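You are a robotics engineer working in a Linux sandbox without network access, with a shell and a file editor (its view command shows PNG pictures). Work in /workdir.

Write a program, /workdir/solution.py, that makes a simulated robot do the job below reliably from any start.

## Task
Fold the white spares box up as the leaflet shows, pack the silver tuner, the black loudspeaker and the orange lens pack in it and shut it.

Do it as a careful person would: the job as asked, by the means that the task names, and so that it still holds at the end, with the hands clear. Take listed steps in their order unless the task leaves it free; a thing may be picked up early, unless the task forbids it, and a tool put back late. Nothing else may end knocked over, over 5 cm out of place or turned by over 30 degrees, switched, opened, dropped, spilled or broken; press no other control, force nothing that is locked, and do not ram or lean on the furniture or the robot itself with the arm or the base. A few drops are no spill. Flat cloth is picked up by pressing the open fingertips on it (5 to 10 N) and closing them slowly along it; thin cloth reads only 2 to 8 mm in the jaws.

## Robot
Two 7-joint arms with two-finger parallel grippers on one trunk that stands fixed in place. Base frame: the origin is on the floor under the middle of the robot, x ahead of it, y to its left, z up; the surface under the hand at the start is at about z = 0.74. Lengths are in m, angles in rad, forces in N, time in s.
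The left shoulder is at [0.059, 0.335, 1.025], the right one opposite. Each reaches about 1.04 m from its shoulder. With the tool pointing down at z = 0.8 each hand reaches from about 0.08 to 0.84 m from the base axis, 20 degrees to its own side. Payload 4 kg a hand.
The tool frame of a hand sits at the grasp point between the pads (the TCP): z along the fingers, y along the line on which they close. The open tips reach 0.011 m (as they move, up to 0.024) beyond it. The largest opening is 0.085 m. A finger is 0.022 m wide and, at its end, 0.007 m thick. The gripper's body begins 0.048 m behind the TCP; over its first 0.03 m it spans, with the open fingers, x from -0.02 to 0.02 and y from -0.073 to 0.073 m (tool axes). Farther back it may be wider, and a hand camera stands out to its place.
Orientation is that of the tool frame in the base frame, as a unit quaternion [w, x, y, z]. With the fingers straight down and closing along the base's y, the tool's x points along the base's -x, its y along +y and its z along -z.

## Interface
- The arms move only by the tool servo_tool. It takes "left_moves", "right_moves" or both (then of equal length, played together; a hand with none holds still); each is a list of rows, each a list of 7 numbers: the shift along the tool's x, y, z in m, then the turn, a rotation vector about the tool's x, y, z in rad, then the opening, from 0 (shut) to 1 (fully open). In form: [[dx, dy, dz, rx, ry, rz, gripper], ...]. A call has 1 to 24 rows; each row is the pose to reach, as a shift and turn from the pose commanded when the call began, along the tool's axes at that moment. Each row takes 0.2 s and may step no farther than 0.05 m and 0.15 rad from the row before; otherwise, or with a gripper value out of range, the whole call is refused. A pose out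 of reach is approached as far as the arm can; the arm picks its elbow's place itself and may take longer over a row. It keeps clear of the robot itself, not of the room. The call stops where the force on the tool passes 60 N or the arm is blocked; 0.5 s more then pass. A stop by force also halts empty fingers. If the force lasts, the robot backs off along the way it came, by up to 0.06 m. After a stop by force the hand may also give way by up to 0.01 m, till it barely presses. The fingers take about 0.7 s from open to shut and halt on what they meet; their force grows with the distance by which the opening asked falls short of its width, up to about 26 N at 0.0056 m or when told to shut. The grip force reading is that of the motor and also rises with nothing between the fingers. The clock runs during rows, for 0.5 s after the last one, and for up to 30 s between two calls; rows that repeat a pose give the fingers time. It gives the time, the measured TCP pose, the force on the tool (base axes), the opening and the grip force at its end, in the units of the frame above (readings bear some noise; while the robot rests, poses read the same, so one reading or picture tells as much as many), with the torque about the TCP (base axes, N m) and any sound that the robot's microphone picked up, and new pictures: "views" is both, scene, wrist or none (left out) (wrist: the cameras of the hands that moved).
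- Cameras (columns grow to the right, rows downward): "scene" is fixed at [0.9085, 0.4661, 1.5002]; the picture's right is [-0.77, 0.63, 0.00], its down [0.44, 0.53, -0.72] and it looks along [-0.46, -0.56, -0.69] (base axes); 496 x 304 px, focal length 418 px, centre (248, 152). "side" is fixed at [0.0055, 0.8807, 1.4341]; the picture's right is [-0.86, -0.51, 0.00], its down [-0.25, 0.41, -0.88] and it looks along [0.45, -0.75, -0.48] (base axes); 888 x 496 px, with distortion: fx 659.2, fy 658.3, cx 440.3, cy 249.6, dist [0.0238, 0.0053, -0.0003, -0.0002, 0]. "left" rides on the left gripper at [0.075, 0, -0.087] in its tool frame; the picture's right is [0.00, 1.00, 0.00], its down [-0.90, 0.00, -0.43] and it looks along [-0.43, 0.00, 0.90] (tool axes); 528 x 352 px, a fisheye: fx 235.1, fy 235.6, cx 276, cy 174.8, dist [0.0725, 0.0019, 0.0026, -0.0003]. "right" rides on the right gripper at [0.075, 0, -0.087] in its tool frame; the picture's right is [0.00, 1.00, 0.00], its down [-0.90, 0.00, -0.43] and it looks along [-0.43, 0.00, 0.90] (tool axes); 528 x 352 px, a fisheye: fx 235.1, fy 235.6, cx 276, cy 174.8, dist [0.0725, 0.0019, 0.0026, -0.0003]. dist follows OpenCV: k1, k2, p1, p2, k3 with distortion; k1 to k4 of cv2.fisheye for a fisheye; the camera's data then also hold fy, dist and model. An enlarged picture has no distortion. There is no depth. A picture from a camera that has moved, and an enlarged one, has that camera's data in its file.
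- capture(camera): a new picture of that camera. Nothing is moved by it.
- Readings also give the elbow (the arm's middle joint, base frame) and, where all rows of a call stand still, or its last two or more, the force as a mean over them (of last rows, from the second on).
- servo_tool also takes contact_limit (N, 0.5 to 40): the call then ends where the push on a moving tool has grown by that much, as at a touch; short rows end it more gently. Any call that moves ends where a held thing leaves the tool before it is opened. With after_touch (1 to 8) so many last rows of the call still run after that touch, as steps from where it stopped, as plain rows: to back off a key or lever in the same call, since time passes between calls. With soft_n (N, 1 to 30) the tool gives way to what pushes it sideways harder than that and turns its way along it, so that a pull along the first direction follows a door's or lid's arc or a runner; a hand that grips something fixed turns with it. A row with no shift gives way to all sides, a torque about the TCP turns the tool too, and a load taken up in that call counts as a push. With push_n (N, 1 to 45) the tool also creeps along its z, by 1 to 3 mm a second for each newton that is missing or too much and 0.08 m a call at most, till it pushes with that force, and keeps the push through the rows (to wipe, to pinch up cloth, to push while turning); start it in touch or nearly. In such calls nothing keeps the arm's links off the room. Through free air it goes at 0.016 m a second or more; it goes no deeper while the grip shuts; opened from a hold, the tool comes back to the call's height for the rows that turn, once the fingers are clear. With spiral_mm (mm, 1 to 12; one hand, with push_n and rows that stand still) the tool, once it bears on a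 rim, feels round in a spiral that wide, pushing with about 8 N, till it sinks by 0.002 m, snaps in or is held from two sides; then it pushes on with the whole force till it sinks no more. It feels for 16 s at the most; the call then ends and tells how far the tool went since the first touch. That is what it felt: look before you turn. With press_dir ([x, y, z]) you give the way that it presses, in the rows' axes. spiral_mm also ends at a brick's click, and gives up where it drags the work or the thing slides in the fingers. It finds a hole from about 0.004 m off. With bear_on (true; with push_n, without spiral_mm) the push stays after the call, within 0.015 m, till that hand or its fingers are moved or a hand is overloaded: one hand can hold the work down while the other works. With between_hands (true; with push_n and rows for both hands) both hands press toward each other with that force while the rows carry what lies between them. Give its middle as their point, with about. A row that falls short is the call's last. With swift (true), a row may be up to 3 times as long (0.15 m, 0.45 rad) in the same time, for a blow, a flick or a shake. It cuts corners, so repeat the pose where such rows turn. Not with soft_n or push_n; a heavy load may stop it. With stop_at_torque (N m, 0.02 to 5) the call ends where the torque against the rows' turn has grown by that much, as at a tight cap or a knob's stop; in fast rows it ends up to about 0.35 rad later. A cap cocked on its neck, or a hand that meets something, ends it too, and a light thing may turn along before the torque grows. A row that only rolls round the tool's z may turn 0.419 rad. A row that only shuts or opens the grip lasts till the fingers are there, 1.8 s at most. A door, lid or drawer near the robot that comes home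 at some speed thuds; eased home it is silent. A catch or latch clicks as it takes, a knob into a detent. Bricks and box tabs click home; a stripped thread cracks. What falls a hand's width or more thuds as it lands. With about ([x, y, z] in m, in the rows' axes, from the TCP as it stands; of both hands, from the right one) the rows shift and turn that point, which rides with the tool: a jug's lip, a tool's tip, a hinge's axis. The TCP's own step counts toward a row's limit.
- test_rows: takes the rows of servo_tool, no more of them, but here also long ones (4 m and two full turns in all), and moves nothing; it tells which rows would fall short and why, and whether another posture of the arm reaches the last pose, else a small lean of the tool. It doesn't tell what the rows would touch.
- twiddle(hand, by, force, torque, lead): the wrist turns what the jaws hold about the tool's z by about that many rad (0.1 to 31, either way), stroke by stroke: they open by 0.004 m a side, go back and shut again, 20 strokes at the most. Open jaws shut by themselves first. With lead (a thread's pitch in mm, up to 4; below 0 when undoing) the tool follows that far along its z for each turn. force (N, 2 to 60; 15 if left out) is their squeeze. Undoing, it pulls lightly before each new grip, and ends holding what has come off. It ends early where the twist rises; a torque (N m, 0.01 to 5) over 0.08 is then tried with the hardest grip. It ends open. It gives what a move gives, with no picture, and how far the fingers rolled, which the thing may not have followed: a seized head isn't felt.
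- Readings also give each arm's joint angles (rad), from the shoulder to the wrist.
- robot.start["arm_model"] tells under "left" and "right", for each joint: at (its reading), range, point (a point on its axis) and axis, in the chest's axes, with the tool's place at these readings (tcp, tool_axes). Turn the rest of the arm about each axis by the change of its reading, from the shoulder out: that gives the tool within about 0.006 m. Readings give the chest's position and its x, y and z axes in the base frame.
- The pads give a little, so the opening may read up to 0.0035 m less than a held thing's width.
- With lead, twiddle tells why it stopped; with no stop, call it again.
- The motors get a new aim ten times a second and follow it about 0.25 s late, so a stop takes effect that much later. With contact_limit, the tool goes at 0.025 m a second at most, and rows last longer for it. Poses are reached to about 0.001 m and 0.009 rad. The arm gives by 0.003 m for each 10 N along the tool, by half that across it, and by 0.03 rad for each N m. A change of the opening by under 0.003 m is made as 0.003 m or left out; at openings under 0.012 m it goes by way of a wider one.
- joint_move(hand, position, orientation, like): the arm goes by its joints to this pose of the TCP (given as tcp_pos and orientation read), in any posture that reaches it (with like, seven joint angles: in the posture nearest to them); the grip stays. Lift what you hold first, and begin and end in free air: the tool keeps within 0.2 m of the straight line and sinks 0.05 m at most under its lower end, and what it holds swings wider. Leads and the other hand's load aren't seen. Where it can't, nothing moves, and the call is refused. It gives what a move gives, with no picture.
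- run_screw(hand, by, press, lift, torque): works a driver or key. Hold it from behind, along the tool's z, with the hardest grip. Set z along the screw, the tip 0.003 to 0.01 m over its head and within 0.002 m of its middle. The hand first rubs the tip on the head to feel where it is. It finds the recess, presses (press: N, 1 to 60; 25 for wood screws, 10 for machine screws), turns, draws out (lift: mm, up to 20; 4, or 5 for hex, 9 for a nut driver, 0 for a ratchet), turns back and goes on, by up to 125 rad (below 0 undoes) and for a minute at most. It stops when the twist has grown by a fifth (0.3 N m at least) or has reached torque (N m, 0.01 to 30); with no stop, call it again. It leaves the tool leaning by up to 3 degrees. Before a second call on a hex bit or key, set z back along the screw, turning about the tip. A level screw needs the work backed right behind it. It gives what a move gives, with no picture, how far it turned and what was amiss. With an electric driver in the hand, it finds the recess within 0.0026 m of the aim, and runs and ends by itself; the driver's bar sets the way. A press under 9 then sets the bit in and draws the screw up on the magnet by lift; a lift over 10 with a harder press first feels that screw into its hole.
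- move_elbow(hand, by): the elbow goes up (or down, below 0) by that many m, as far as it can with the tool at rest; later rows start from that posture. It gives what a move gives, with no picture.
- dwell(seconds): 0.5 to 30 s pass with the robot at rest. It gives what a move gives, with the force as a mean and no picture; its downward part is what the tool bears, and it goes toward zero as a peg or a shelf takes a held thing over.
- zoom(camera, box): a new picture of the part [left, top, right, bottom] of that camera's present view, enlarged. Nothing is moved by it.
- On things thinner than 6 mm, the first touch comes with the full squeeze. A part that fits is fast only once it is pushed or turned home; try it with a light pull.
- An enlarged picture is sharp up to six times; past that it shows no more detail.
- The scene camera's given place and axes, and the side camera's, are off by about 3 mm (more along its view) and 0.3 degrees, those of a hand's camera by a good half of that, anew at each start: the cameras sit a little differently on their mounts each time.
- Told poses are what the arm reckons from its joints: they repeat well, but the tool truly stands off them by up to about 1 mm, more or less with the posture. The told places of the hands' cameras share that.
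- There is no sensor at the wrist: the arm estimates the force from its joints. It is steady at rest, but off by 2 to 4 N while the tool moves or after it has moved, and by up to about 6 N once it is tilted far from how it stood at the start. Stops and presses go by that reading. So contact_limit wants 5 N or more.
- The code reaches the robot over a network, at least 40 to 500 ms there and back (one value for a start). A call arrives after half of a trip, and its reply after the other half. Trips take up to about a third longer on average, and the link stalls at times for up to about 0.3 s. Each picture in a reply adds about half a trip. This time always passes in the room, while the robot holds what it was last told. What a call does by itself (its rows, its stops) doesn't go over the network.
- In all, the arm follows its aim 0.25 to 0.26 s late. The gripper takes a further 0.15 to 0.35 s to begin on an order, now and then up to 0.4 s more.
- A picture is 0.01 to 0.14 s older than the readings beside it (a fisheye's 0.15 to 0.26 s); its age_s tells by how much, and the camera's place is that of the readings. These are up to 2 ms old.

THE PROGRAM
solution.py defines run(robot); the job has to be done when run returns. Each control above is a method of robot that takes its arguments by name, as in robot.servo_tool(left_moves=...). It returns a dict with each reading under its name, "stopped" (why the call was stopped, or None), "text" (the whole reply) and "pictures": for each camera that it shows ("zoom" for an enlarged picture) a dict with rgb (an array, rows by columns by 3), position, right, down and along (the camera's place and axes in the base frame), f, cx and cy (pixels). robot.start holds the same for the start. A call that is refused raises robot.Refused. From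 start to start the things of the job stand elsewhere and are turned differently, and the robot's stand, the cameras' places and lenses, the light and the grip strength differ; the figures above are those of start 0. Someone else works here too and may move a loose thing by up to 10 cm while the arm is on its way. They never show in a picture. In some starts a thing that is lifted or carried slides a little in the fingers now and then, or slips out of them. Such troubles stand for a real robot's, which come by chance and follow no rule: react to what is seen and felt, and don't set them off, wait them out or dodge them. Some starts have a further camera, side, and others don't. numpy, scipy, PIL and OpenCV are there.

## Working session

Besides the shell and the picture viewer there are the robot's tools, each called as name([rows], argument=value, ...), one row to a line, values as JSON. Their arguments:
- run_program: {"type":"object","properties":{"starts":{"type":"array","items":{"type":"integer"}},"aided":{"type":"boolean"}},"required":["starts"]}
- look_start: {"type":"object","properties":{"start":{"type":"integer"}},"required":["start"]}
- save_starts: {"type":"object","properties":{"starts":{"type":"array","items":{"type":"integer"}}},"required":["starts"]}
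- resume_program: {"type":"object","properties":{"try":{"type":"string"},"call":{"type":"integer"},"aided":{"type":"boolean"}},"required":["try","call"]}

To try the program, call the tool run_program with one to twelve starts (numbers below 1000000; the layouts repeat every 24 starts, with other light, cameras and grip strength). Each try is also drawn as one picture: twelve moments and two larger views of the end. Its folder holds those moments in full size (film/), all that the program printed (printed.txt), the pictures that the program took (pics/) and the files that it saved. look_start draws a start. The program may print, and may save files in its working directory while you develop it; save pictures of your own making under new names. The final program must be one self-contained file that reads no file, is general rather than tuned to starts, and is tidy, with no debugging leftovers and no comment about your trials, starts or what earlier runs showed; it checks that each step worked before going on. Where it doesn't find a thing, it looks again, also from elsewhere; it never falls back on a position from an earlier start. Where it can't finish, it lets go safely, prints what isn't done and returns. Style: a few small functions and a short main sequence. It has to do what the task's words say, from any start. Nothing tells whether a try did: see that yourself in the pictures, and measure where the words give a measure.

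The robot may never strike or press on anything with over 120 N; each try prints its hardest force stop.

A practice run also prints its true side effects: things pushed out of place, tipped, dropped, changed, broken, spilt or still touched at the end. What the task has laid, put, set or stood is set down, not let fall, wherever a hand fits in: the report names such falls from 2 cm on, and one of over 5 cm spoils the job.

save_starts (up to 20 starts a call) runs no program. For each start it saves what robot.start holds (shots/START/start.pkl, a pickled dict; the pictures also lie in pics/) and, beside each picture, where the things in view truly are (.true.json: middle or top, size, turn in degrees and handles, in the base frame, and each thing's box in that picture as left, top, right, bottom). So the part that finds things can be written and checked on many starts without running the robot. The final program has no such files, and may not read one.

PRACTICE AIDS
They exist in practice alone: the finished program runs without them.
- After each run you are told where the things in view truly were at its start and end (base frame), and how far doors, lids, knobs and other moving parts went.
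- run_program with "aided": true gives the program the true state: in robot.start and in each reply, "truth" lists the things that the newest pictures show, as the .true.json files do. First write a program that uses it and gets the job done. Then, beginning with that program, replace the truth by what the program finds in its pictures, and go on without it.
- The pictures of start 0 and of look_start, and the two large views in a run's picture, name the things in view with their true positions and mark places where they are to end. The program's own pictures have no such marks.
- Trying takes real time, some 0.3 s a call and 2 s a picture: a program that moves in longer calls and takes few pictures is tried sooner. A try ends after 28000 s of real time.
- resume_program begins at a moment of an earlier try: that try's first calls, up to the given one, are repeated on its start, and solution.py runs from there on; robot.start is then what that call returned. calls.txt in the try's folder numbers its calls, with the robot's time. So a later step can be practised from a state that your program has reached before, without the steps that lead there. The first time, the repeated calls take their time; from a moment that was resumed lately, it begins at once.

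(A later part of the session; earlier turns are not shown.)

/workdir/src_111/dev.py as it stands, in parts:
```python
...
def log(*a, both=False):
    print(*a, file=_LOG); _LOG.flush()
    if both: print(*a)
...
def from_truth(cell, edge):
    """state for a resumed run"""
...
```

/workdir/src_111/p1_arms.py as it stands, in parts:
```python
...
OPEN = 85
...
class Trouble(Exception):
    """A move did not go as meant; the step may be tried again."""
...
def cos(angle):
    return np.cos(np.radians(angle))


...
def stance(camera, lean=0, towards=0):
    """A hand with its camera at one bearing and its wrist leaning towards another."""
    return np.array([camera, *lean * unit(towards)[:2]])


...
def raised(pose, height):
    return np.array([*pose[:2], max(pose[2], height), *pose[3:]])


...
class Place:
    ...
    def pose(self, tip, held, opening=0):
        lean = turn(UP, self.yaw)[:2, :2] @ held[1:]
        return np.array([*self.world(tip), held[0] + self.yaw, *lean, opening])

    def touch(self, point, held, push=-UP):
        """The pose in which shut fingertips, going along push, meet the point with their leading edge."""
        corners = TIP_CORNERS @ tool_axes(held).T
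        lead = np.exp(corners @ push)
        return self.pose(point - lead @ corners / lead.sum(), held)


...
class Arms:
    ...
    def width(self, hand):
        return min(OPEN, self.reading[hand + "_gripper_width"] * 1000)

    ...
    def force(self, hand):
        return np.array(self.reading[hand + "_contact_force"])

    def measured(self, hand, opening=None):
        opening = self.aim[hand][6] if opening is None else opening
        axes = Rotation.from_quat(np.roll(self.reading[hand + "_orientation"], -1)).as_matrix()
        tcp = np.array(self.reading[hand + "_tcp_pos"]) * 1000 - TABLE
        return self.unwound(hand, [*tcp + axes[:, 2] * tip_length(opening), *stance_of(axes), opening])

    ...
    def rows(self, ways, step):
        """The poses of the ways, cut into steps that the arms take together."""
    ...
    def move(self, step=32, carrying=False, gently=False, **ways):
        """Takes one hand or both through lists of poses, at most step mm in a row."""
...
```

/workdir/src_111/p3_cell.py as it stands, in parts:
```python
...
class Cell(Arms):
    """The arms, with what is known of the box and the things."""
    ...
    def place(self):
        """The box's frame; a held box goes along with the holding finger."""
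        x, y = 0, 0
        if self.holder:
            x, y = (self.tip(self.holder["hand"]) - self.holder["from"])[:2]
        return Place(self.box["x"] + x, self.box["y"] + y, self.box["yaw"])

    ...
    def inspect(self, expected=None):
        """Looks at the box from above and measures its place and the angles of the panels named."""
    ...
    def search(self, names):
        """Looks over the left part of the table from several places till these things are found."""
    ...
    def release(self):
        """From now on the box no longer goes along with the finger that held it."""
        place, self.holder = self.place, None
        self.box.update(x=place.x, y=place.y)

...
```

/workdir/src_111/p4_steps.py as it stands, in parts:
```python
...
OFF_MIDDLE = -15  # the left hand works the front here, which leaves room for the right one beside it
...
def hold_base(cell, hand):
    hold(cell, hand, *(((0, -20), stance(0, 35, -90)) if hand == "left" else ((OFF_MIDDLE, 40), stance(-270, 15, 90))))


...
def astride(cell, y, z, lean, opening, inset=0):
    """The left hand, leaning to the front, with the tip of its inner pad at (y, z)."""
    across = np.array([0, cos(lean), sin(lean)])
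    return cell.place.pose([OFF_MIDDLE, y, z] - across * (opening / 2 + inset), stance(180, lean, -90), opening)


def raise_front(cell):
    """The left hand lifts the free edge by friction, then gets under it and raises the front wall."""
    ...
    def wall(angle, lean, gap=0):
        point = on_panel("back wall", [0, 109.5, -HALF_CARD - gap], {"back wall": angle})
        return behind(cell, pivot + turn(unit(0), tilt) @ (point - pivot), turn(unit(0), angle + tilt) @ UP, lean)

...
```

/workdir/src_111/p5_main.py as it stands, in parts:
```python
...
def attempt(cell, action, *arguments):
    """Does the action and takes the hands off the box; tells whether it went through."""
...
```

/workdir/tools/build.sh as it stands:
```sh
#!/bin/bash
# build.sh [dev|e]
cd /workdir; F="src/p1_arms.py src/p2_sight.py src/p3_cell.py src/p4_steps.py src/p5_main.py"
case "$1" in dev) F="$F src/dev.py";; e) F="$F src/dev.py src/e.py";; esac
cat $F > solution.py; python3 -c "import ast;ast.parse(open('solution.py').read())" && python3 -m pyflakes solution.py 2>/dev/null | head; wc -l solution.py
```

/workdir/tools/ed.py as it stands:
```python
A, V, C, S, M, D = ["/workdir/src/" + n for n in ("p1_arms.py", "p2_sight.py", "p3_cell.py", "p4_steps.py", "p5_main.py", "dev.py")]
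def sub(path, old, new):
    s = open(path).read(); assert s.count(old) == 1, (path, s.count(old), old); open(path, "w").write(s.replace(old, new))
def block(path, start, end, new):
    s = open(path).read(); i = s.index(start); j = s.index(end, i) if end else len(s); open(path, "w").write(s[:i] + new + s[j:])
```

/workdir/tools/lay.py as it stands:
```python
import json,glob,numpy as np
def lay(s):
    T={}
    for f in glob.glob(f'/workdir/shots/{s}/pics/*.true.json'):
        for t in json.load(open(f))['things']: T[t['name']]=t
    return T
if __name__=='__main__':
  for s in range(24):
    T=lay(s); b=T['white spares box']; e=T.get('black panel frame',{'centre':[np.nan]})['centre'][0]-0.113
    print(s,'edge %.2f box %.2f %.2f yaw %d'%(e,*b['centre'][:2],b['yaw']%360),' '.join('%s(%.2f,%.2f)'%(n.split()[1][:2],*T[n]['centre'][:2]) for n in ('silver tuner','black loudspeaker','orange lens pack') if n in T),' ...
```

```bash
cd /workdir; for s in 111_start40 111_start47; do echo == $s; grep -E "roll_front|raise_front|FIT inspect.*FW" runs/$s/log.txt | cut -c1-175 | head -30; done
```

```text
== 111_start40
[96] 207s raise_front:844: L[-14,-205,15]F[-1,0,0]w0 R[-14,29,5]F[1,-1,33]w0 box[-1,-1,1]y0t0 
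[97] 210s raise_front:845: L[-15,-195,0]F[2,-14,3]w0 R[-14,29,5]F[1,-1,32]w0 box[-1,0,1]y0t0 
[98] 212s raise_front:846: L[-16,-169,43]F[1,-7,7]w0 R[-14,29,5]F[1,1,33]w0 box[0,-1,1]y0t0 IW=41 WT=24 
[99] 217s raise_front:847: L[-15,-196,8]F[0,1,1]w0 R[-14,29,5]F[1,1,33]w0 box[0,-1,1]y0t0 IW=17 WT=9 
[100] 221s raise_front:850: L[-16,-76,58]F[0,-4,2]w53 R[-14,29,5]F[1,1,32]w0 box[0,-1,1]y0t0 NFE=97 IW=32 WT=21 FW=91 FFE=95 
[101] 223s roll_front:867: L[-16,-67,51]F[1,-1,4]w47 R[-14,29,5]F[1,1,32]w0 box[0,-1,1]y0t0 IW=40 WT=33 
[102] 225s roll_front:867: L[-16,-66,41]F[-1,-2,7]w46 R[-14,29,5]F[1,1,32]w0 box[0,-1,1]y0t0 NFE=100 WT=53 FFE=97 
[103] 226s roll_front:867: L[-16,-66,37]F[3,-1,8]w40 R[-14,29,5]F[1,1,32]w0 box[0,-1,1]y0t0 NFE=96 IW=66 WT=50 FFE=94 
[104] 228s roll_front:867: L[-16,-68,30]F[0,-1,7]w29 R[-14,29,5]F[1,1,32]w0 box[0,-1,1]y0t0 NFE=93 IW=84 FS=86 
[105] 229s roll_front:867: L[-17,-68,23]F[0,-3,8]w29g3 R[-14,29,5]F[1,1,32]w0 box[0,-1,1]y0t0 IW=95 FFE=92 
[106] 231s roll_front:867: L[-15,-66,14]F[0,-1,4]w34 R[-14,29,5]F[1,1,32]w0 box[0,-1,1]y0t0 NFE=91 IW=96 
[107] 232s roll_front:867: L[-16,-66,7]F[-1,-1,3]w34 R[-14,29,5]F[1,1,33]w0 box[0,-1,1]y0t0 IW=98 WT=47 FW=89 FFE=90 
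[109] 236s roll_front:867: L[-16,-69,6]F[-3,1,-1]w32g7 R[-14,29,4]F[4,2,35]w0 box[-1,-1,1]y0t0 NS=87 NFE=90 IW=115 WT=33 
[111] 239s roll_front:867: L[-15,-73,8]F[-1,2,-2]w25 R[-14,29,4]F[5,2,37]w0 box[0,-2,1]y0t0 IW=119 FS=87 WT=40 
[112] 241s roll_front:867: L[-15,-77,11]F[3,-3,1]w17g11 R[-14,29,4]F[5,2,37]w0 box[0,-2,1]y0t0 IW=124 WT=45 FW=90 
[113] 243s roll_front:867: L[-15,-77,12]F[1,1,0]w19g5 R[-14,29,4]F[5,2,37]w0 box[-1,-2,1]y0t0 
[114] 245s roll_front:867: L[-15,-80,11]F[-2,4,0]w15g5 R[-14,29,4]F[5,2,37]w0 box[-1,-2,1]y0t0 IW=122 WT=52 
[115] 247s roll_front:869: L[-15,-81,10]F[-1,2,1]w12g10 R[-14,29,4]F[5,2,37]w0 box[-1,-2,1]y0t0 WT=59 
[116] 251s roll_front:871: L[-15,-81,10]F[0,1,3]w12g10 R[62,-78,61]F[2,1,2]w0 box[-1,-3,1]y0t0 IW=120 
[117] 252s roll_front:873: L[-15,-81,10]F[-1,1,2]w12g10 R[62,-77,55]F[6,3,19]w0 box[-1,-3,1]y0t0 WT=60 
[118] 254s roll_front:873: L[-16,-82,9]F[-2,1,1]w12g10 R[62,-77,54]F[8,5,31]w0 box[-1,-3,2]y0t0 IW=114 WT=65 
[119] 255s roll_front:873: L[-16,-82,8]F[-2,0,-1]w12g10 R[62,-77,52]F[12,8,43]w0 box[-1,-3,2]y0t0 NS=89 IW=98 FS=89 WT=83 
[120] 258s roll_front:877: L[-15,-78,11]F[-1,0,-1]w85 R[61,-81,52]F[10,3,38]w0 box[-2,-3,6]y0t4 BW=-2 IW=90 WT=91 
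[121] 260s roll_front:878: L[-16,-78,11]F[-2,0,-1]w85 R[94,10,89]F[1,0,2]w0 box[-2,-3,2]y0t0 BW=-0 
[124] FIT inspect:553 q0.61 at 552.6,-133.8,178.9 err -2.3,-1.0,0.2 FW 88(89) WT 88(90) IW 90(90) 
[187] FIT inspect:553 q0.70 at 548.2,-17.1,179.9 err -2.2,1.0,0.1 NW 98(99) FW 100 F 52(55) BW 24(23) 
== 111_start47
[102] 201s raise_front:844: L[-15,-206,15]F[1,1,0]w0 R[-14,29,5]F[1,0,32]w0 box[0,2,1]y0t0 
[103] 203s raise_front:845: L[-15,-195,-1]F[5,-11,7]w0 R[-14,29,5]F[1,0,31]w0 box[0,1,1]y0t0 
[104] 206s raise_front:846: L[-16,-171,43]F[2,-6,7]w0 R[-14,29,5]F[1,1,32]w0 box[0,1,1]y0t0 WT=36 IW=24 
[105] 210s raise_front:847: L[-14,-197,7]F[-1,1,0]w0 R[-14,29,5]F[2,1,32]w0 box[0,1,1]y0t0 WT=14 IW=8 
[106] 214s raise_front:850: L[-13,-76,58]F[-1,-1,0]w54 R[-14,29,5]F[1,1,32]w0 box[0,1,1]y0t0 NFE=104 FW=92 WT=31 IW=16 FFE=99 
[107] 215s roll_front:867: L[-14,-66,50]F[0,0,4]w47 R[-14,29,5]F[1,2,31]w0 box[0,1,1]y0t0 WT=49 IW=20 
[108] 217s roll_front:867: L[-13,-64,44]F[2,-1,8]w46g3 R[-14,29,5]F[1,1,31]w0 box[0,1,1]y0t0 IW=39 
[109] 218s roll_front:867: L[-14,-65,43]F[3,-2,16]w39g5 R[-14,29,5]F[2,2,34]w0 box[0,1,1]y0t0 NFE=99 WT=42 IW=62 FFE=98 
[111] 221s roll_front:867: L[-15,-69,26]F[0,4,3]w28 R[-14,29,5]F[2,1,35]w0 box[0,1,1]y0t0 NS=86 NFE=89 FW=88 WT=48 FS=86 IW=93 FFE=89 
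[112] 222s roll_front:867: L[-15,-69,19]F[-1,2,4]w28 R[-14,29,5]F[2,1,35]w0 box[0,1,1]y0t0 IW=100 
[113] 223s roll_front:867: L[-15,-67,9]F[1,3,2]w34 R[-14,29,5]F[3,1,35]w0 box[0,1,1]y0t0 WT=47 
[114] 224s roll_front:867: L[-15,-66,3]F[0,5,0]w34 R[-14,29,5]F[3,2,35]w0 box[0,1,1]y0t0 WT=44 IW=102 
[115] 226s roll_front:867: L[-14,-68,3]F[-1,7,-3]w30 R[-14,29,5]F[3,1,35]w0 box[0,1,1]y0t0 WT=42 IW=108 
[116] 227s roll_front:867: L[-14,-70,3]F[-2,11,1]w26g4 R[-14,29,5]F[3,1,36]w0 box[0,1,1]y0t0 FW=89 IW=115 
[118] 229s roll_front:867: L[-12,-74,7]F[3,4,-4]w20 R[-14,29,5]F[3,3,36]w0 box[-1,0,1]y0t0 IW=122 
[120] 232s roll_front:867: L[-15,-76,11]F[-1,3,-2]w18 R[-14,29,5]F[1,2,34]w0 box[-1,-1,1]y0t0 WT=45 
[121] 234s roll_front:867: L[-14,-78,12]F[-2,5,0]w14g4 R[-14,29,5]F[1,2,34]w0 box[-1,-1,1]y0t0 NS=88 WT=50 FS=88 
[122] 235s roll_front:869: L[-14,-80,10]F[-1,1,3]w9g13 R[-14,29,5]F[1,2,34]w0 box[-1,-1,1]y0t0 WT=58 
[123] 238s roll_front:871: L[-14,-80,10]F[0,1,4]w9g12 R[63,-77,61]F[1,0,-1]w0 box[-1,0,1]y0t0 WT=60 IW=120 
[124] 240s roll_front:873: L[-14,-80,10]F[-1,2,4]w10g12 R[62,-77,55]F[6,2,18]w0 box[-1,0,1]y0t0 
[125] 241s roll_front:873: L[-14,-80,10]F[-2,2,3]w10g13 R[62,-77,55]F[9,4,31]w0 box[-1,0,2]y0t0 WT=61 IW=118 
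[126] 242s roll_front:873: L[-15,-80,8]F[-3,3,1]w10g14 R[62,-77,52]F[12,4,43]w0 box[-2,-1,2]y0t0 WT=81 IW=99 
[127] 244s roll_front:877: L[-14,-77,12]F[1,3,0]w85 R[62,-79,52]F[10,2,40]w0 box[-2,-1,4]y0t2 NS=89 WT=91 FS=89 IW=90 
[128] 245s roll_front:878: L[-14,-76,12]F[0,3,1]w85 R[95,10,89]F[-1,2,0]w0 box[-2,-1,2]y0t0 
[131] FIT inspect:553 q0.71 at 549.6,-258.2,181.0 err -1.3,0.0,0.4 FW 88(89) WT 44(90) IW 45(90) 
[195] FIT inspect:553 q0.69 at 552.0,-164.9,179.8 err 1.1,2.0,-0.1 NW 98(98) FW 102 F 54(54) BW 22(23) 
```

```bash
cd /workdir; cat > tools/roll.py <<'EOF'
import re,glob,sys
for d in sorted(sum((glob.glob(f"runs/{p}*") for p in sys.argv[1:]),[])):
    try: L=open(d+"/log.txt").read().split("\n")
    except: continue
    st={}; rows=[]; out=[]
    for l in L:
        for k,v in re.findall(r" (FW|WT|IW|NS|FS)=(-?\d+)",l): st[k]=int(v)
        m=re.search(r"(raise_front|roll_\w+|curl\w*):(\d+).*L\[(-?\d+),(-?\d+),(-?\d+)\]F\[(-?\d+),(-?\d+),(-?\d+)\]w(\d+)",l)
        if m:
            if m[1]=="raise_front":
                if rows: out.append(rows); rows=[]
                s0=(st.get("NS"),st.get("FS"))
            else: rows.append((int(m[4]),int(m[5]),int(m[9]),st.get("FW",0),st.get("WT",0),st.get("IW",0),s0))
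    if rows: out.append(rows)
    for r in out:
        print(d[5:],r[0][6]," | ".join(f"{y+w//2},{z} w{w} {wt}/{fw+wt+iw}" for y,z,w,fw,wt,iw,_ in r[3:8]), "END w",r[min(12,len(r)-1)][2])
EOF
python3 tools/roll.py 094 095 097 100 105 111
```

```text
095_start10 (83, 83) -56,25 w28 35/231 | -56,20 w29 35/236 | -50,10 w34 31/232 | -50,3 w34 29/230 | -54,3 w30 26/237 END w 12
095_start23 (85, 82) -55,26 w29 92/226 | -54,20 w28 97/234 | -49,11 w34 97/236 | -48,3 w34 97/237 | -54,3 w28 97/244 END w 10
095_start5 (83, 81) -51,46 w33 20/198 | -55,26 w29 30/238 | -49,13 w35 24/229 | -49,6 w35 24/229 | -52,5 w32 19/234 END w 11
097_start26 (85, 84) -56,29 w28 51/229 | -56,20 w28 50/238 | -50,12 w35 46/234 | -50,6 w34 46/234 | -54,5 w30 41/240 END w 12
097_start27 (85, 84) -54,28 w28 76/227 | -54,20 w29 87/236 | -49,11 w34 92/237 | -49,4 w34 92/237 | -58,6 w25 90/251 END w 12
097_start30 (84, 80) -55,27 w28 27/229 | -54,22 w28 29/234 | -49,11 w34 26/232 | -49,4 w34 24/230 | -52,3 w31 22/235 END w 12
097_start36 (83, 83) -49,47 w32 31/194 | -53,18 w30 42/235 | -50,11 w34 40/233 | -50,5 w34 40/235 | -54,5 w30 34/238 END w 12
100_start28 (87, 83) -55,27 w29 84/224 | -55,20 w29 93/235 | -49,12 w34 96/236 | -49,5 w34 96/238 | -53,5 w30 96/244 END w 12
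100_start31 (84, 86) -56,31 w29 13/222 | -55,25 w30 13/229 | -50,15 w35 13/229 | -48,7 w38 8/222 | -50,6 w37 6/223 END w 12
100_start32 (85, 84) -55,29 w28 59/229 | -54,20 w30 62/235 | -49,13 w34 62/235 | -49,6 w34 60/235 | -54,5 w30 57/241 END w 12
100_start33 (84, 85) -54,26 w29 97/226 | -54,19 w29 97/234 | -48,10 w34 97/234 | -48,4 w35 97/236 | -53,3 w31 97/243 END w 11
100_start35 (84, 83) -55,27 w28 54/227 | -55,20 w29 54/236 | -49,10 w34 52/234 | -49,4 w34 50/234 | -55,4 w28 46/242 END w 12
100_start37 (84, 81) -56,27 w28 44/229 | -54,18 w30 41/236 | -50,11 w34 39/234 | -50,5 w34 38/233 | -53,4 w30 35/238 END w 11
105_start38 (84, 77) -53,26 w31 23/225 | -47,15 w36 18/227 | -49,11 w35 18/227 | -50,3 w35 18/227 | -44,1 w45 14/207 END w 46
105_start38 (89, 85) -48,25 w43 5/195 | -47,19 w40 5/211 | -50,9 w35 14/226 | -50,7 w35 14/228 | -50,7 w35 14/228 END w 11
105_start39 (84, 82) -58,28 w27 41/231 | -54,20 w30 38/234 | -50,11 w35 36/233 | -50,4 w35 34/231 | -54,4 w30 31/238 END w 12
105_start42 (78, 83) -46,46 w38 42/186 | -44,43 w40 36/190 | -54,21 w38 36/190 | -53,14 w40 40/201 | -53,14 w40 40/201 END w 38
105_start42 (82, 87) -59,23 w26 73/236 | -56,16 w30 80/238 | -51,8 w34 80/236 | -51,3 w34 80/236 | -57,3 w28 78/246 END w 12
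105_start44 (82, 81) -54,49 w30 44/187 | -43,40 w44 18/197 | -53,17 w40 34/195 | -54,15 w40 34/200 | -55,14 w40 35/201 END w 36
105_start44 (86, 89) -58,26 w28 72/229 | -63,18 w22 78/249 | -52,12 w34 76/237 | -51,4 w34 76/237 | -57,4 w28 74/246 END w 12
105_start45 (83, 83) -56,26 w28 46/231 | -55,21 w28 46/238 | -50,12 w34 43/232 | -50,5 w34 41/232 | -54,5 w30 37/238 END w 11
105_start46 (85, 83) -56,25 w29 96/227 | -56,20 w29 96/232 | -51,11 w34 96/234 | -51,4 w34 96/236 | -54,3 w30 96/242 END w 12
111_start29 (84, 81) -52,47 w32 26/192 | -48,45 w37 20/197 | -44,42 w42 13/203 | -49,5 w35 25/229 | -54,4 w31 21/235 END w 12
111_start34 (84, 83) -51,47 w34 36/190 | -51,46 w35 27/195 | -53,13 w35 38/245 | -50,4 w39 17/220 | -57,5 w30 31/237 END w 12
111_start40 (85, 83) -54,30 w29 50/225 | -54,23 w29 50/236 | -49,14 w34 50/237 | -49,7 w34 47/234 | -53,6 w32 33/237 END w 12
111_start41 (86, 81) -55,27 w28 98/226 | -54,20 w28 98/236 | -49,12 w34 98/236 | -49,4 w34 98/240 | -53,5 w30 96/244 END w 12
111_start43 (84, 77) -57,46 w27 31/196 | -62,22 w23 54/245 | -51,15 w34 51/235 | -44,6 w42 29/212 | -43,6 w42 23/212 END w 39
111_start43 (87, 88) -58,27 w29 41/228 | -56,23 w29 43/233 | -54,15 w32 43/237 | -48,6 w40 20/218 | -48,5 w40 18/219 END w 38
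111_start47 (83, 83) -55,26 w28 48/229 | -55,19 w28 48/236 | -50,9 w34 47/235 | -49,3 w34 44/234 | -53,3 w30 42/238 END w 9
```

```bash
cd /workdir; for d in runs/100* runs/105* runs/111*; do echo "$(basename $d): $(grep -E 'FIT inspect.*NS' $d/log.txt | sed -E 's/.*at ([-0-9.]+),([-0-9.]+).*(NS [0-9()]+ ).*(FS [0-9()]+).*/\3\4/; s/[NF][FB]E [-0-9()]+ //g' | tr '\n' '|') max $(grep -oE ' NS=[0-9]+' $d/log.txt | cut -d= -f2 | sort -n | tail -1) $(grep -oE ' FS=[0-9]+' $d/log.txt | cut -d= -f2| sort -n | tail -1) $(grep -E 'FIT inspect.*NS' $d/log.txt | head -1 | grep -oE 'at [-0-9.,]+ err [-0-9.,]+')"; done
```

```text
100_start28: NS 88(90) FS 88(90)|NS 85(86) FS 88(85)|NS 84(86) FS 82(83)| max 161 161 at 509.7,-130.8,177.2 err 0.9,0.6,0.1
100_start31: NS 92(89) FS 88(90)|NS 83(84) FS 87(85)|NS 84(85) FS 83(84)| max 160 161 at 509.8,-202.1,181.0 err 0.4,-0.1,0.2
100_start32: NS 91(89) FS 87(89)|NS 84(85) FS 85(83)|NS 84(85) FS 81(83)| max 161 161 at 492.7,-154.8,181.2 err 0.1,-0.8,0.4
100_start33: NS 12(0) FS 0|NS 91(89) FS 90(89)|NS 85(84) FS 85|NS 84(85) FS 86| max 160 161 at 566.3,-132.9,182.5 err 0.7,1.4,0.1
100_start35: NS 90(89) FS 88(88)|NS 85(84) FS 84|NS 84(84) FS 84| max 161 161 at 560.4,-155.1,179.6 err 1.8,0.5,-0.0
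100_start37: NS 86(88) FS 86(87)|NS 81(84) FS 83(83)|NS 83(84) FS 80(81)| max 161 161 at 509.7,-134.9,178.0 err 0.5,0.5,0.2
105_start38: NS 87(89) FS 82(84)|NS 82(84) FS 84|NS 82(84) FS 76| max 161 161 at 555.2,-135.3,181.0 err 1.6,-1.7,-0.0
105_start39: NS 92(88) FS 89(88)|NS 82(84) FS 86(84)|NS 83(84) FS 81(82)| max 160 161 at 494.5,-198.8,179.0 err 0.1,-1.2,0.0
105_start42: NS 83(82) FS 66|NS 82(82) FS 88(86)|NS 84(82) FS 86|NS 76(78) FS 86| max 161 161 at 564.2,-138.5,180.5 err 1.1,-1.8,0.4
105_start44: NS 85(85) FS 86(88)|NS 82(82) FS 81|NS 79(81) FS 79| max 160 161 at 557.6,-133.0,181.8 err 1.4,-2.6,0.9
105_start45: NS 90(88) FS 88(86)|NS 82(83) FS 84(83)|NS 82(83) FS 80(82)| max 160 161 at 512.1,-134.7,181.0 err -0.3,-0.1,-0.0
105_start46: NS 86(90) FS 64|NS 87(90) FS 90(89)|NS 82(85) FS 85|NS 83(86) FS 83| max 161 161 at 562.0,-131.9,180.5 err 0.9,-0.7,-0.1
111_start29: NS 88(88) FS 86(87)|NS 82(83) FS 85(83)|NS 81(83) FS 81(81)| max 161 161 at 505.6,-193.4,180.8 err -0.2,-2.0,-0.1
111_start34: NS 86(88) FS 86(88)|NS 81(83) FS 82|NS 83(84) FS 81| max 160 161 at 565.7,-136.9,181.0 err 1.1,-2.9,0.2
111_start40: NS 88(90) FS 87|NS 81(85) FS 84|NS 82(85) FS 82| max 161 161 at 553.0,-134.2,178.9 err -0.7,-0.5,-0.1
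111_start41: NS 76(88) FS 85(86)|NS 91(92) FS 84(86)|NS 90(86) FS 81|NS 88(88) FS 80| max 160 161 at 544.5,-134.2,180.4 err -0.1,-0.8,0.0
111_start43: NS 86(88) FS 85(87)|NS 80(82) FS 85|NS 82(84) FS 79| max 160 161 at 607.6,-237.7,181.6 err -0.2,-2.3,0.1
111_start47: NS 87(88) FS 88(87)|NS 74(83) FS 85|NS 80(84) FS 85| max 161 161 at 549.7,-258.7,180.8 err -1.1,0.7,-0.1
```

```bash
cd /workdir; grep -E "fold:|seek:|crack:|sweep_ear|FIT insp" runs/111_start43/log.txt | head -60 | cut -c1-170
```

```text
[16] FIT inspect:553 q0.81 at 637.3,-216.0,194.5 err 0.4,-1.1,0.3 
[25] FIT inspect:553 q0.80 at 606.2,-240.4,181.5 err -0.1,-2.3,0.4 
[30] 55s fold:751: L[-1,-15,4]F[0,2,31]w0 R[162,10,4]F[0,0,0]w0 box[0,-2,1]y-0t0 
[31] 56s crack:769: L[-1,-15,4]F[0,1,31]w0 R[153,10,-1]F[1,1,0]w0 box[0,-2,1]y-0t0 
[32] 57s crack:772: L[-1,-15,4]F[-2,-1,31]w0 R[144,13,-1]F[10,-1,3]w0 box[-2,-3,1]y0t0 
[33] 58s crack:772: L[-1,-15,4]F[-4,-1,31]w0 R[143,14,-2]F[15,0,5]w0 box[-2,-2,1]y2t0 
[34] 59s crack:772: L[-1,-15,4]F[-4,-1,31]w0 R[144,14,-2]F[18,1,6]w0 box[-2,-2,1]y2t0 
[35] 60s crack:781: L[-1,-15,4]F[-7,-3,31]w0 R[131,14,31]F[20,1,7]w0 box[-3,-2,1]y2t0 NS=40 
[36] 62s crack:783: L[-1,-15,4]F[-6,-3,31]w0 R[152,10,8]F[0,-1,2]w0 box[-3,-2,1]y2t0 NS=16 
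[37] 66s fold:754: L[-1,-15,4]F[-7,-3,31]w0 R[61,3,26]F[13,1,21]w0 box[-4,-2,1]y2t0 NS=144 NBE=-18 NFE=-18 
[38] 66s seek:227: L[-1,-15,4]F[-7,-3,30]w0 R[56,3,16]F[12,-1,18]w0 box[-4,-2,1]y2t0 NS=160 NBE=-74 NFE=-74 
[39] 68s seek:227: L[-1,-15,4]F[-7,-3,30]w0 R[56,3,16]F[9,0,17]w0 box[-4,-2,1]y2t0 NBE=-77 NFE=-77 
[40] 68s seek:227: L[-1,-15,4]F[-7,-3,31]w0 R[56,3,16]F[7,-1,15]w0 box[-4,-2,1]y2t0 
[41] 70s fold:760: L[-1,-15,4]F[-6,-3,31]w0 R[105,4,72]F[1,2,-1]w0 box[-4,-2,1]y2t0 NS=88 NBE=-40 NFE=-40 
[42] 73s fold:751: L[-1,-15,4]F[-6,-3,31]w0 R[-161,10,5]F[1,-1,1]w0 box[-4,-2,1]y2t0 
[43] 74s crack:769: L[-1,-15,4]F[-6,-3,31]w0 R[-153,10,0]F[0,-1,1]w0 box[-4,-2,1]y2t0 
[44] 76s crack:772: L[-1,-15,4]F[3,-7,35]w0 R[-149,13,3]F[-15,1,0]w0 box[-3,-2,1]y0t0 FS=3 
[45] 76s crack:772: L[-1,-15,4]F[4,-8,35]w0 R[-150,13,1]F[-16,2,1]w0 box[-4,-1,1]y0t0 FS=1 
[46] 77s crack:772: L[-1,-15,4]F[4,-8,36]w0 R[-149,14,1]F[-17,3,1]w0 box[-3,-2,1]y0t0 
[47] 79s crack:781: L[-1,-15,4]F[5,-8,36]w0 R[-131,14,39]F[-12,2,6]w0 box[-3,-2,1]y0t0 FS=52 
[48] 80s crack:783: L[-1,-15,4]F[5,-9,36]w0 R[-157,10,8]F[0,-1,1]w0 box[-3,-2,1]y0t0 FS=22 
[49] 84s fold:754: L[-1,-15,4]F[4,-8,35]w0 R[-69,4,29]F[-4,0,13]w0 box[-3,-1,1]y0t0 FS=141 FBE=-10 FFE=-10 
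[50] 85s seek:227: L[-1,-15,4]F[4,-7,35]w0 R[-66,4,24]F[-5,1,23]w0 box[-3,-1,1]y0t0 FS=149 FBE=-32 FFE=-32 
[51] 86s seek:227: L[-1,-15,4]F[4,-7,35]w0 R[-62,4,16]F[-4,1,22]w0 box[-3,-1,1]y0t0 FS=161 FBE=-78 FFE=-78 
[52] 87s seek:227: L[-1,-15,4]F[4,-7,35]w0 R[-62,4,16]F[-2,1,22]w0 box[-3,-1,1]y0t0 
[53] 90s fold:760: L[-1,-15,4]F[5,-8,35]w0 R[-110,3,73]F[1,-1,1]w0 box[-3,-1,1]y0t0 FS=87 FBE=-39 FFE=-39 
[56] FIT inspect:553 q0.75 at 607.6,-237.7,181.6 err -0.2,-2.3,0.1 NS 86(88) FS 85(87) NFE -40(-40) FFE -38(-39) NBE -35(-40) FBE -41 
[61] 102s sweep_ear:799: L[-2,-15,4]F[0,1,32]w0 R[135,72,9]F[1,-1,1]w0 box[0,-3,1]y-1t0 
[62] 106s sweep_ear:800: L[-2,-15,4]F[0,1,32]w0 R[66,45,10]F[-1,0,1]w0 box[0,-3,1]y-1t0 NS=82 NBE=167 
[63] 108s sweep_ear:801: L[-2,-15,4]F[0,1,32]w0 R[46,91,80]F[1,0,-1]w0 box[0,-2,1]y-1t0 NBE=86 
[64] 111s sweep_ear:799: L[-2,-15,4]F[-1,2,31]w0 R[-135,72,10]F[1,-1,0]w0 box[0,-2,1]y-1t0 
[65] 114s sweep_ear:800: L[-2,-15,4]F[-1,1,31]w0 R[-67,44,9]F[2,0,0]w0 box[0,-2,1]y-1t0 FS=83 FBE=167 
[66] 116s sweep_ear:801: L[-2,-15,4]F[-1,2,31]w0 R[-46,91,80]F[0,-2,0]w0 box[0,-2,1]y-1t0 FBE=86 
[69] FIT inspect:553 q0.74 at 609.0,-236.3,181.6 err 0.9,-1.9,0.1 NBE 85(86) FBE 94(86) NS 80(82) FS 85 
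[74] 131s sweep_ear:799: L[133,-71,11]F[-1,-1,2]w0 R[-14,30,5]F[1,0,32]w0 box[1,-2,1]y-1t0 
[75] 135s sweep_ear:800: L[65,-44,12]F[-2,-1,2]w0 R[-14,30,5]F[1,0,33]w0 box[1,-2,1]y-1t0 NS=84 NFE=164 
[76] 138s sweep_ear:801: L[43,-91,81]F[0,-2,1]w0 R[-14,30,5]F[0,0,31]w0 box[1,-2,1]y-1t0 NFE=84 
[77] 140s sweep_ear:799: L[-138,-72,13]F[-1,-1,4]w0 R[-14,30,5]F[1,0,33]w0 box[1,-2,1]y-1t0 
[78] 144s sweep_ear:800: L[-70,-44,12]F[1,-2,3]w0 R[-14,30,5]F[1,0,32]w0 box[1,-2,1]y-1t0 FS=77 FFE=172 
[79] 146s sweep_ear:801: L[-49,-91,81]F[-2,0,1]w0 R[-14,30,5]F[1,0,33]w0 box[1,-2,1]y-1t0 FFE=88 
[82] FIT inspect:553 q0.75 at 608.4,-236.0,181.8 err 1.0,-1.4,0.1 NFE 49(84) FFE 83(88) NS 82(84) FS 79 
[116] FIT inspect:553 q0.67 at 586.2,-213.9,176.2 err -3.9,-2.3,1.2 FW 40(52) WT 52(32) IW 63(72) 
[146] FIT inspect:553 q0.71 at 565.1,-193.9,169.8 err -4.6,-0.5,1.4 FW 52(52) WT 20(33) IW 82(73) 
[154] FIT inspect:553 q0.23 at 603.5,-189.0,180.0 err 0.3,11.8,0.0 
[156] FIT inspect:553 q0.45 at 604.4,-201.4,180.0 err 1.3,-0.6,-0.1 
[164] FIT inspect:553 q0.38 at 598.5,-157.5,181.9 err -2.9,0.4,0.9 
[166] FIT inspect:553 q0.46 at 604.1,-160.0,180.5 err 2.8,-2.1,-0.4 
[174] FIT inspect:553 q0.40 at 598.5,-157.3,181.9 err -2.9,-0.9,0.8 
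[176] FIT inspect:553 q0.47 at 602.9,-157.0,180.9 err 1.5,-0.6,-0.2 
[184] FIT inspect:553 q0.44 at 601.0,-156.0,181.5 err -0.4,-0.4,0.5 
[186] FIT inspect:553 q0.45 at 605.4,-155.8,180.0 err 4.0,-0.1,-1.0 
[194] FIT inspect:553 q0.42 at 598.2,-156.5,182.0 err -3.1,-0.9,1.0 
[196] FIT inspect:553 q0.41 at 601.6,-156.3,181.0 err 0.3,-0.6,-0.0 
[198] FIT inspect:553 q0.44 at 603.6,-156.0,180.5 err 2.3,-0.3,-0.5 
```

```bash
cd /workdir; for d in runs/111_start43 runs/105_start38 runs/105_start42 runs/105_start44 runs/111_start41 runs/105_start46 runs/100_start31 runs/111_start29; do echo "$(basename $d): $(grep -E 'FIT inspect.* NFE [-0-9()]+ FFE [-0-9()]+ NS' $d/log.txt | cut -c1-60| tr '\n' ' ')"; done; python3 tools/lay.py; sed -n 80,90p runs/111_start43/calls.txt | cut -c1-100
```

```text
111_start43: [82] FIT inspect:553 q0.75 at 608.4,-236.0,181.8 err 1.0,-1. 
105_start38: [93] FIT inspect:544 q0.77 at 554.1,-136.1,181.0 err 1.2,-2. 
105_start42: [94] FIT inspect:544 q0.75 at 559.5,-138.4,179.5 err 1.6,-1. 
105_start44: [122] FIT inspect:544 q0.75 at 556.7,-131.9,181.8 err 1.6,-1 
111_start41: [115] FIT inspect:553 q0.76 at 544.5,-133.0,180.2 err 1.1,-0 
105_start46: [93] FIT inspect:544 q0.75 at 555.1,-131.1,179.4 err 0.4,-1. 
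100_start31: [108] FIT inspect:539 q0.77 at 509.4,-203.1,181.0 err 0.4,-0 
111_start29: [93] FIT inspect:553 q0.76 at 505.5,-192.6,180.6 err 1.7,-1. 
0 edge 0.40 box 0.56 -0.21 yaw 181 tu(0.51,0.18) lo(0.69,0.08) le(0.53,0.07) frame y 0.36
1 edge 0.40 box 0.62 -0.09 yaw 133 tu(0.62,0.16) lo(0.71,0.17) le(0.50,0.09) frame y 0.41
2 edge nan box 0.51 -0.28 yaw 188 tu(0.44,-0.00) lo(0.52,0.12) le(0.62,-0.03) frame y nan
3 edge nan box 0.56 -0.21 yaw 176 tu(0.44,0.09) lo(0.72,0.01) le(0.53,0.05) frame y nan
4 edge 0.35 box 0.53 -0.11 yaw 152 tu(0.68,0.22) lo(0.48,0.15) le(0.57,0.15) frame y 0.41
5 edge 0.35 box 0.54 -0.27 yaw 147 tu(0.55,0.08) lo(0.69,-0.05) le(0.67,0.05) frame y 0.32
6 edge 0.30 box 0.53 -0.06 yaw 168 tu(0.39,0.23) lo(0.35,0.07) le(0.58,0.19) frame y 0.41
7 edge nan box 0.50 -0.18 yaw 142 tu(0.47,0.06) lo(0.56,0.12) le(0.68,0.07) frame y nan
8 edge 0.35 box 0.50 -0.18 yaw 207 tu(0.50,0.12) lo(0.40,0.14) le(0.69,0.03) frame y 0.36
9 edge 0.40 box 0.58 -0.06 yaw 198 tu(0.57,0.24) lo(0.79,0.24) le(0.71,0.13) frame y 0.41
10 edge 0.40 box 0.63 -0.09 yaw 190 tu(0.49,0.16) lo(0.46,0.23) le(0.73,0.12) frame y 0.47
11 edge 0.40 box 0.60 -0.20 yaw 153 tu(0.46,0.09) lo(0.53,0.17) le(0.80,0.07) frame y 0.36
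12 edge nan box 0.49 -0.12 yaw 174 tu(0.49,0.13) lo(0.39,0.19) le(0.58,0.20) frame y nan
13 edge 0.35 box 0.57 -0.14 yaw 162 tu(0.46,0.19) lo(0.59,0.14) le(0.70,0.18) frame y 0.41
14 edge 0.45 box 0.60 -0.16 yaw 182 tu(0.69,0.13) lo(0.60,0.23) le(0.85,0.10) frame y 0.41
15 edge 0.35 box 0.48 -0.18 yaw 181 tu(0.73,-0.02) lo(0.44,0.07) le(0.63,0.02) frame y 0.27
16 edge 0.45 box 0.59 -0.10 yaw 156 tu(0.73,0.11) lo(0.59,0.15) le(0.87,0.02) frame y 0.32
17 edge 0.45 box 0.60 -0.18 yaw 218 tu(0.77,-0.06) lo(0.66,0.11) le(0.86,0.11) frame y 0.36
18 edge 0.40 box 0.56 -0.05 yaw 168 tu(0.52,0.27) lo(0.68,0.18) le(0.46,0.18) frame y 0.47
19 edge 0.50 box 0.64 -0.21 yaw 194 tu(0.73,0.06) lo(0.81,0.14) le(0.63,0.02) frame y 0.36
20 edge nan box 0.56 -0.07 yaw 211 tu(0.47,0.21) lo(0.59,0.26) le(0.70,0.10) frame y nan
21 edge nan box 0.55 -0.11 yaw 194 tu(0.45,0.19) lo(0.66,0.11) le(0.59,0.28) frame y nan
22 edge 0.45 box 0.64 -0.14 yaw 182 tu(0.53,0.23) lo(0.67,0.17) le(0.76,0.20) frame y 0.41
23 edge 0.45 box 0.68 -0.29 yaw 171 tu(0.56,0.00) lo(0.76,0.00) le(0.54,0.08) frame y 0.27
80 148.0 s servo_tool
81 151.4 s servo_tool
82 151.5 s capture
83 155.7 s servo_tool
84 155.8 s capture
85 158.0 s servo_tool
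86 159.0 s servo_tool
87 164.3 s servo_tool
88 167.3 s servo_tool
89 169.3 s servo_tool
90 172.1 s servo_tool
```

```bash
cd /workdir
python3 - <<'EOF'
import sys; sys.path.insert(0,'tools')
from ed import *
block(S,"def roll_front","# ---------------------------------------------------------------- the lid",'''ROLL = ((-42, 62, 35), (-41, 49, 33), (-44, 38, 27), (-50, 29, 20), (-56, 21, 14), (-56, 12, 8), (-55, 4, 0),
        (-57, 6, 0), (-60, 8, -2), (-64, 10, -3), (-68, 12, -4), (-73, 11, -5))


def roll_front(cell, _):
    """The left hand rolls the inner wall over the ears and holds it there while the right one presses its tabs home."""
    hold_base(cell, "right")
    raise_front(cell)
    try:
        for y, z, lean in ROLL:
            opening = (y + 83.2 + max(lean / 20, -0.6 * lean)) / cos(lean)
            cell.move(step=5, left=[astride(cell, y, z, lean, opening)] * 2)
        cell.move(left=[astride(cell, -77, 9, -5, 8)] * 3)
        if cell.width("left") > 20:
            raise Trouble("the inner wall has jammed between the jaws")
        seat_tabs(cell)
    finally:
        cell.move(left=[cell.place.pose([OFF_MIDDLE, -78, 12], stance(180), OPEN)] * 5)
    cell.move(right=[raised(cell.measured("right"), 80), cell.place.pose([95, 10, 90], stance(-270, 12, 0))])


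def seat_tabs(cell):
    """The right hand leaves the base and presses down on the rolled wall."""
    def on_fold(height):
        return cell.place.touch([69, -77, height], stance(-270, 30, 0))

    cell.release()
    cell.move(right=[raised(cell.aim["right"], 80), cell.place.pose([95, 10, 90], stance(-270, 12, 0)), on_fold(75), on_fold(58)])
    for depth in (45, 38, 31, 24, 17):
        cell.move(step=4, right=[on_fold(depth)] * 2)
        if cell.force("right")[2] > 34:
            break


''')
EOF
cp src/e.py src/e_drop.py
cat > src/e.py <<'EOF'
def run(robot):
    cell = Cell(robot); from_truth(cell, 400)
    cell.box["x"] += 1.2; cell.box["y"] -= 1.5
    for _ in range(2):
        attempt(cell, roll_front, None)
        cell.inspect({"front wall": 90, "wall top": 88, "inner wall": 90})
        if cell.box["front wall"] > 78: break
EOF
sh tools/build.sh e
```

```text
1335 solution.py
```

resume_program(try="111_start43", call=82, aided=true)

```text
start 43: the program ran to its end; ended at 220 s after 37 calls; force stops 0; side effects: none; picture: runs/112_start43/film.png
truly, at the start (base frame, m): white spares box middle [0.637, -0.215, 0.741], turned -166.0 degrees; silver tuner middle [0.731, 0.062, 0.748], turned -29.0 degrees; white spares box inside top [0.637, -0.217, 0.743], turned -166.0 degrees; black loudspeaker middle [0.811, 0.142, 0.749], turned 87.0 degrees; orange lens pack middle [0.631, 0.024, 0.75], turned 88.0 degrees; white spares box right side middle [0.529, -0.242, 0.741], turned to 0.0 degrees (shut 90.0, open 0.0); white spares box right back ear middle [0.555, -0.345, 0.741], turned to 0.0 degrees (shut 90.0, open 0.0); white spares box right front ear middle [0.503, -0.138, 0.741], turned to -0.0 degrees (shut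 90.0, open 0.0); white spares box front wall middle [0.611, -0.112, 0.741], turned to -0.0 degrees (shut 90.0, open 0.0); white spares box back wall middle [0.663, -0.318, 0.741], turned to -0.0 degrees (shut 90.0, open 0.0); white spares box wall top middle [0.604, -0.085, 0.741], turned to -0.0 degrees (shut 90.0, open 0.0); white spares box right lid wing middle [0.59, -0.444, 0.741], turned to 0.0 degrees (shut 90.0, open 0.0); white spares box inner wall middle [0.598, -0.058, 0.741], turned to 0.0 degrees (shut 90.0, open 0.0); white spares box lid middle [0.687, -0.416, 0.741], turned to 0.0 degrees (shut 90.0, open 0.0); white spares box left side middle [0.745, -0.188, 0.741], turned to 0.0 degrees (shut 90.0, open 0.0); white spares box left back ear middle [0.77, -0.291, 0.741], turned to 0.0 degrees (shut 90.0, open 0.0)
truly, at the end (base frame, m): white spares box middle [0.61, -0.234, 0.742], turned -179.0 degrees; silver tuner middle [0.731, 0.062, 0.748], turned -29.0 degrees; white spares box inside top [0.61, -0.236, 0.743], turned -179.0 degrees; black loudspeaker middle [0.811, 0.142, 0.749], turned 87.0 degrees; orange lens pack middle [0.631, 0.024, 0.75], turned 88.0 degrees; white spares box right back ear middle [0.553, -0.316, 0.766], turned to 86.1 degrees (shut 90.0, open 0.0); white spares box right side middle [0.523, -0.236, 0.766], turned to 89.7 degrees (shut 90.0, open 0.0); white spares box wall top middle [0.608, -0.156, 0.79], turned to 92.7 degrees (shut 90.0, open 0.0); white spares box front wall middle [0.608, -0.153, 0.766], turned to 89.4 degrees (shut 90.0, open 0.0); white spares box back wall middle [0.613, -0.341, 0.742], turned to -0.1 degrees (shut 90.0, open 0.0); white spares box inner wall middle [0.608, -0.16,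 0.766], turned to 86.5 degrees (shut 90.0, open 0.0); white spares box right lid wing middle [0.514, -0.447, 0.742], turned to 0.1 degrees (shut 90.0, open 0.0); white spares box right front ear middle [0.551, -0.157, 0.766], turned to 89.6 degrees (shut 90.0, open 0.0); white spares box left front ear middle [0.666, -0.155, 0.766], turned to 89.6 degrees (shut 90.0, open 0.0); white spares box left back ear middle [0.671, -0.313, 0.766], turned to 85.9 degrees (shut 90.0, open 0.0); white spares box lid middle [0.615, -0.442, 0.741], turned to 0.1 degrees (shut 90.0, open 0.0)
truly, parts that move: white spares box right side turns from 90 (shut) to 0 (open) degrees: 0 at the start, -0.1 to 160.6 on the way, 89.7 at the end; white spares box right back ear turns from 90 (shut) to 0 (open) degrees: 0 at the start, -77.3 to 167.3 on the way, 86.1 at the end; white spares box right front ear turns from 90 (shut) to 0 (open) degrees: -0 at the start, -77.3 to 164 on the way, 89.6 at the end; white spares box front wall turns from 90 (shut) to 0 (open) degrees: -0 at the start, -0.1 to 92.6 on the way, 89.4 at the end; white spares box back wall turns from 90 (shut) to 0 (open) degrees: -0 at the start, -2 to 0.3 on the way, -0.1 at the end; white spares box wall top turns from 90 (shut) to 0 (open) degrees: -0 at the start, -0 to 94 on the way, 92.7 at the end; white spares box right lid wing turns from 90 (shut) to 0 (open) degrees: 0 at the start, 0 to 0.1 on the way, 0.1 at the end; white spares box inner wall turns from 90 (shut) to 0 (open) degrees: 0 at the start, 0 to 124.8 on the way, 86.5 at the end
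```

```bash
cd /workdir; cat > tools/rl.sh <<'EOF'
#!/bin/bash
# rl.sh runprefix : compact roll log
for d in /workdir/runs/$1*; do echo "== $(basename $d)"; grep -E "roll_front|seat_tabs|raise_front|FIT inspect.*FW|click" $d/log.txt | sed -E 's/^\[[0-9]+\] [0-9]+s (r|s)[a-z_]+:[0-9]+//; s/R\[-1[0-9],[0-9]+,[0-9]\]F\[[-0-9,]+\]w0 //; s/box\[[-0-9,]+\]y-?[0-9]t0//' | cut -c1-120; done
EOF
sh tools/rl.sh 112
```

```text
== 112_start43
: L[-14,-205,15]F[-1,1,1]w0  
: L[-15,-197,-1]F[3,-14,5]w0  
: L[-17,-171,43]F[0,-8,8]w0  IW=36 WT=28 
: L[-14,-197,7]F[0,-2,1]w0  IW=14 WT=10 
: L[-15,-77,57]F[0,-5,4]w53  IW=26 WT=24 FW=92 FFE=98 NFE=107 
: L[-15,-63,52]F[1,-5,7]w56  IW=33 WT=31 FFE=101 NFE=113 
: L[-14,-61,44]F[2,-6,12]w55g5  IW=43 WT=39 FFE=103 FS=80 
: L[-15,-62,42]F[4,-8,18]w50g13  IW=65 WT=31 FFE=101 NFE=106 
: L[-15,-64,39]F[2,-5,20]w46g13  IW=81 WT=24 FFE=99 NFE=100 FS=83 
: L[-15,-70,27]F[1,-6,13]w28g5  IW=102 NS=85 WT=40 FFE=92 NFE=92 FS=85 
: L[-16,-70,20]F[0,-5,13]w28g5  IW=108 
: L[-17,-70,13]F[-1,-6,10]w28g6  IW=112 FW=90 
: L[-16,-71,10]F[-3,-3,6]w27  WT=42 FFE=90 NFE=90 
: L[-14,-72,10]F[0,-1,2]w26  IW=119 NS=87 WT=38 FS=87 
: L[-14,-74,9]F[0,1,-1]w21g3  IW=123 
: L[-14,-77,12]F[0,0,-1]w14g16  WT=46 
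: L[-15,-78,13]F[-4,2,1]w15g4  WT=48 
: L[-15,-80,12]F[-4,1,1]w10g10  IW=121 WT=58 
: L[-15,-81,11]F[-2,-1,4]w9g9 R[62,-76,60]F[3,-2,-1]w0 box[-1,-2,2]y-1t1 IW=120 WT=60 
: L[-15,-81,11]F[-1,-1,4]w9g9 R[61,-77,55]F[6,1,13]w0 box[-1,-2,3]y-1t1 
: L[-15,-81,11]F[-3,-1,3]w9g9 R[61,-78,55]F[10,1,24]w0 box[-1,-2,4]y-1t2 IW=117 WT=62 
   > heard: click, click
: L[-15,-81,9]F[-4,-2,1]w10g10 R[60,-78,53]F[14,2,34]w0 box[-1,-2,4]y-1t2 IW=98 NS=89 WT=82 BW=-2 FS=89 
: L[-16,-81,9]F[-5,-2,0]w10g10 R[60,-78,52]F[16,3,46]w0 box[-1,-3,4]y-1t2 IW=92 WT=89 
: L[-15,-77,13]F[-1,0,0]w85 R[59,-81,52]F[13,0,43]w0 box[-3,-3,7]y-1t4 IW=86 WT=94 
: L[-15,-77,12]F[-1,0,0]w85 R[94,10,90]F[1,-2,-1]w0  BW=-0 
[37] FIT inspect:553 q0.59 at 611.6,-240.1,181.4 err 1.5,-5.8,0.1 FW 82(89) WT 85(93) IW 90(86) 
```

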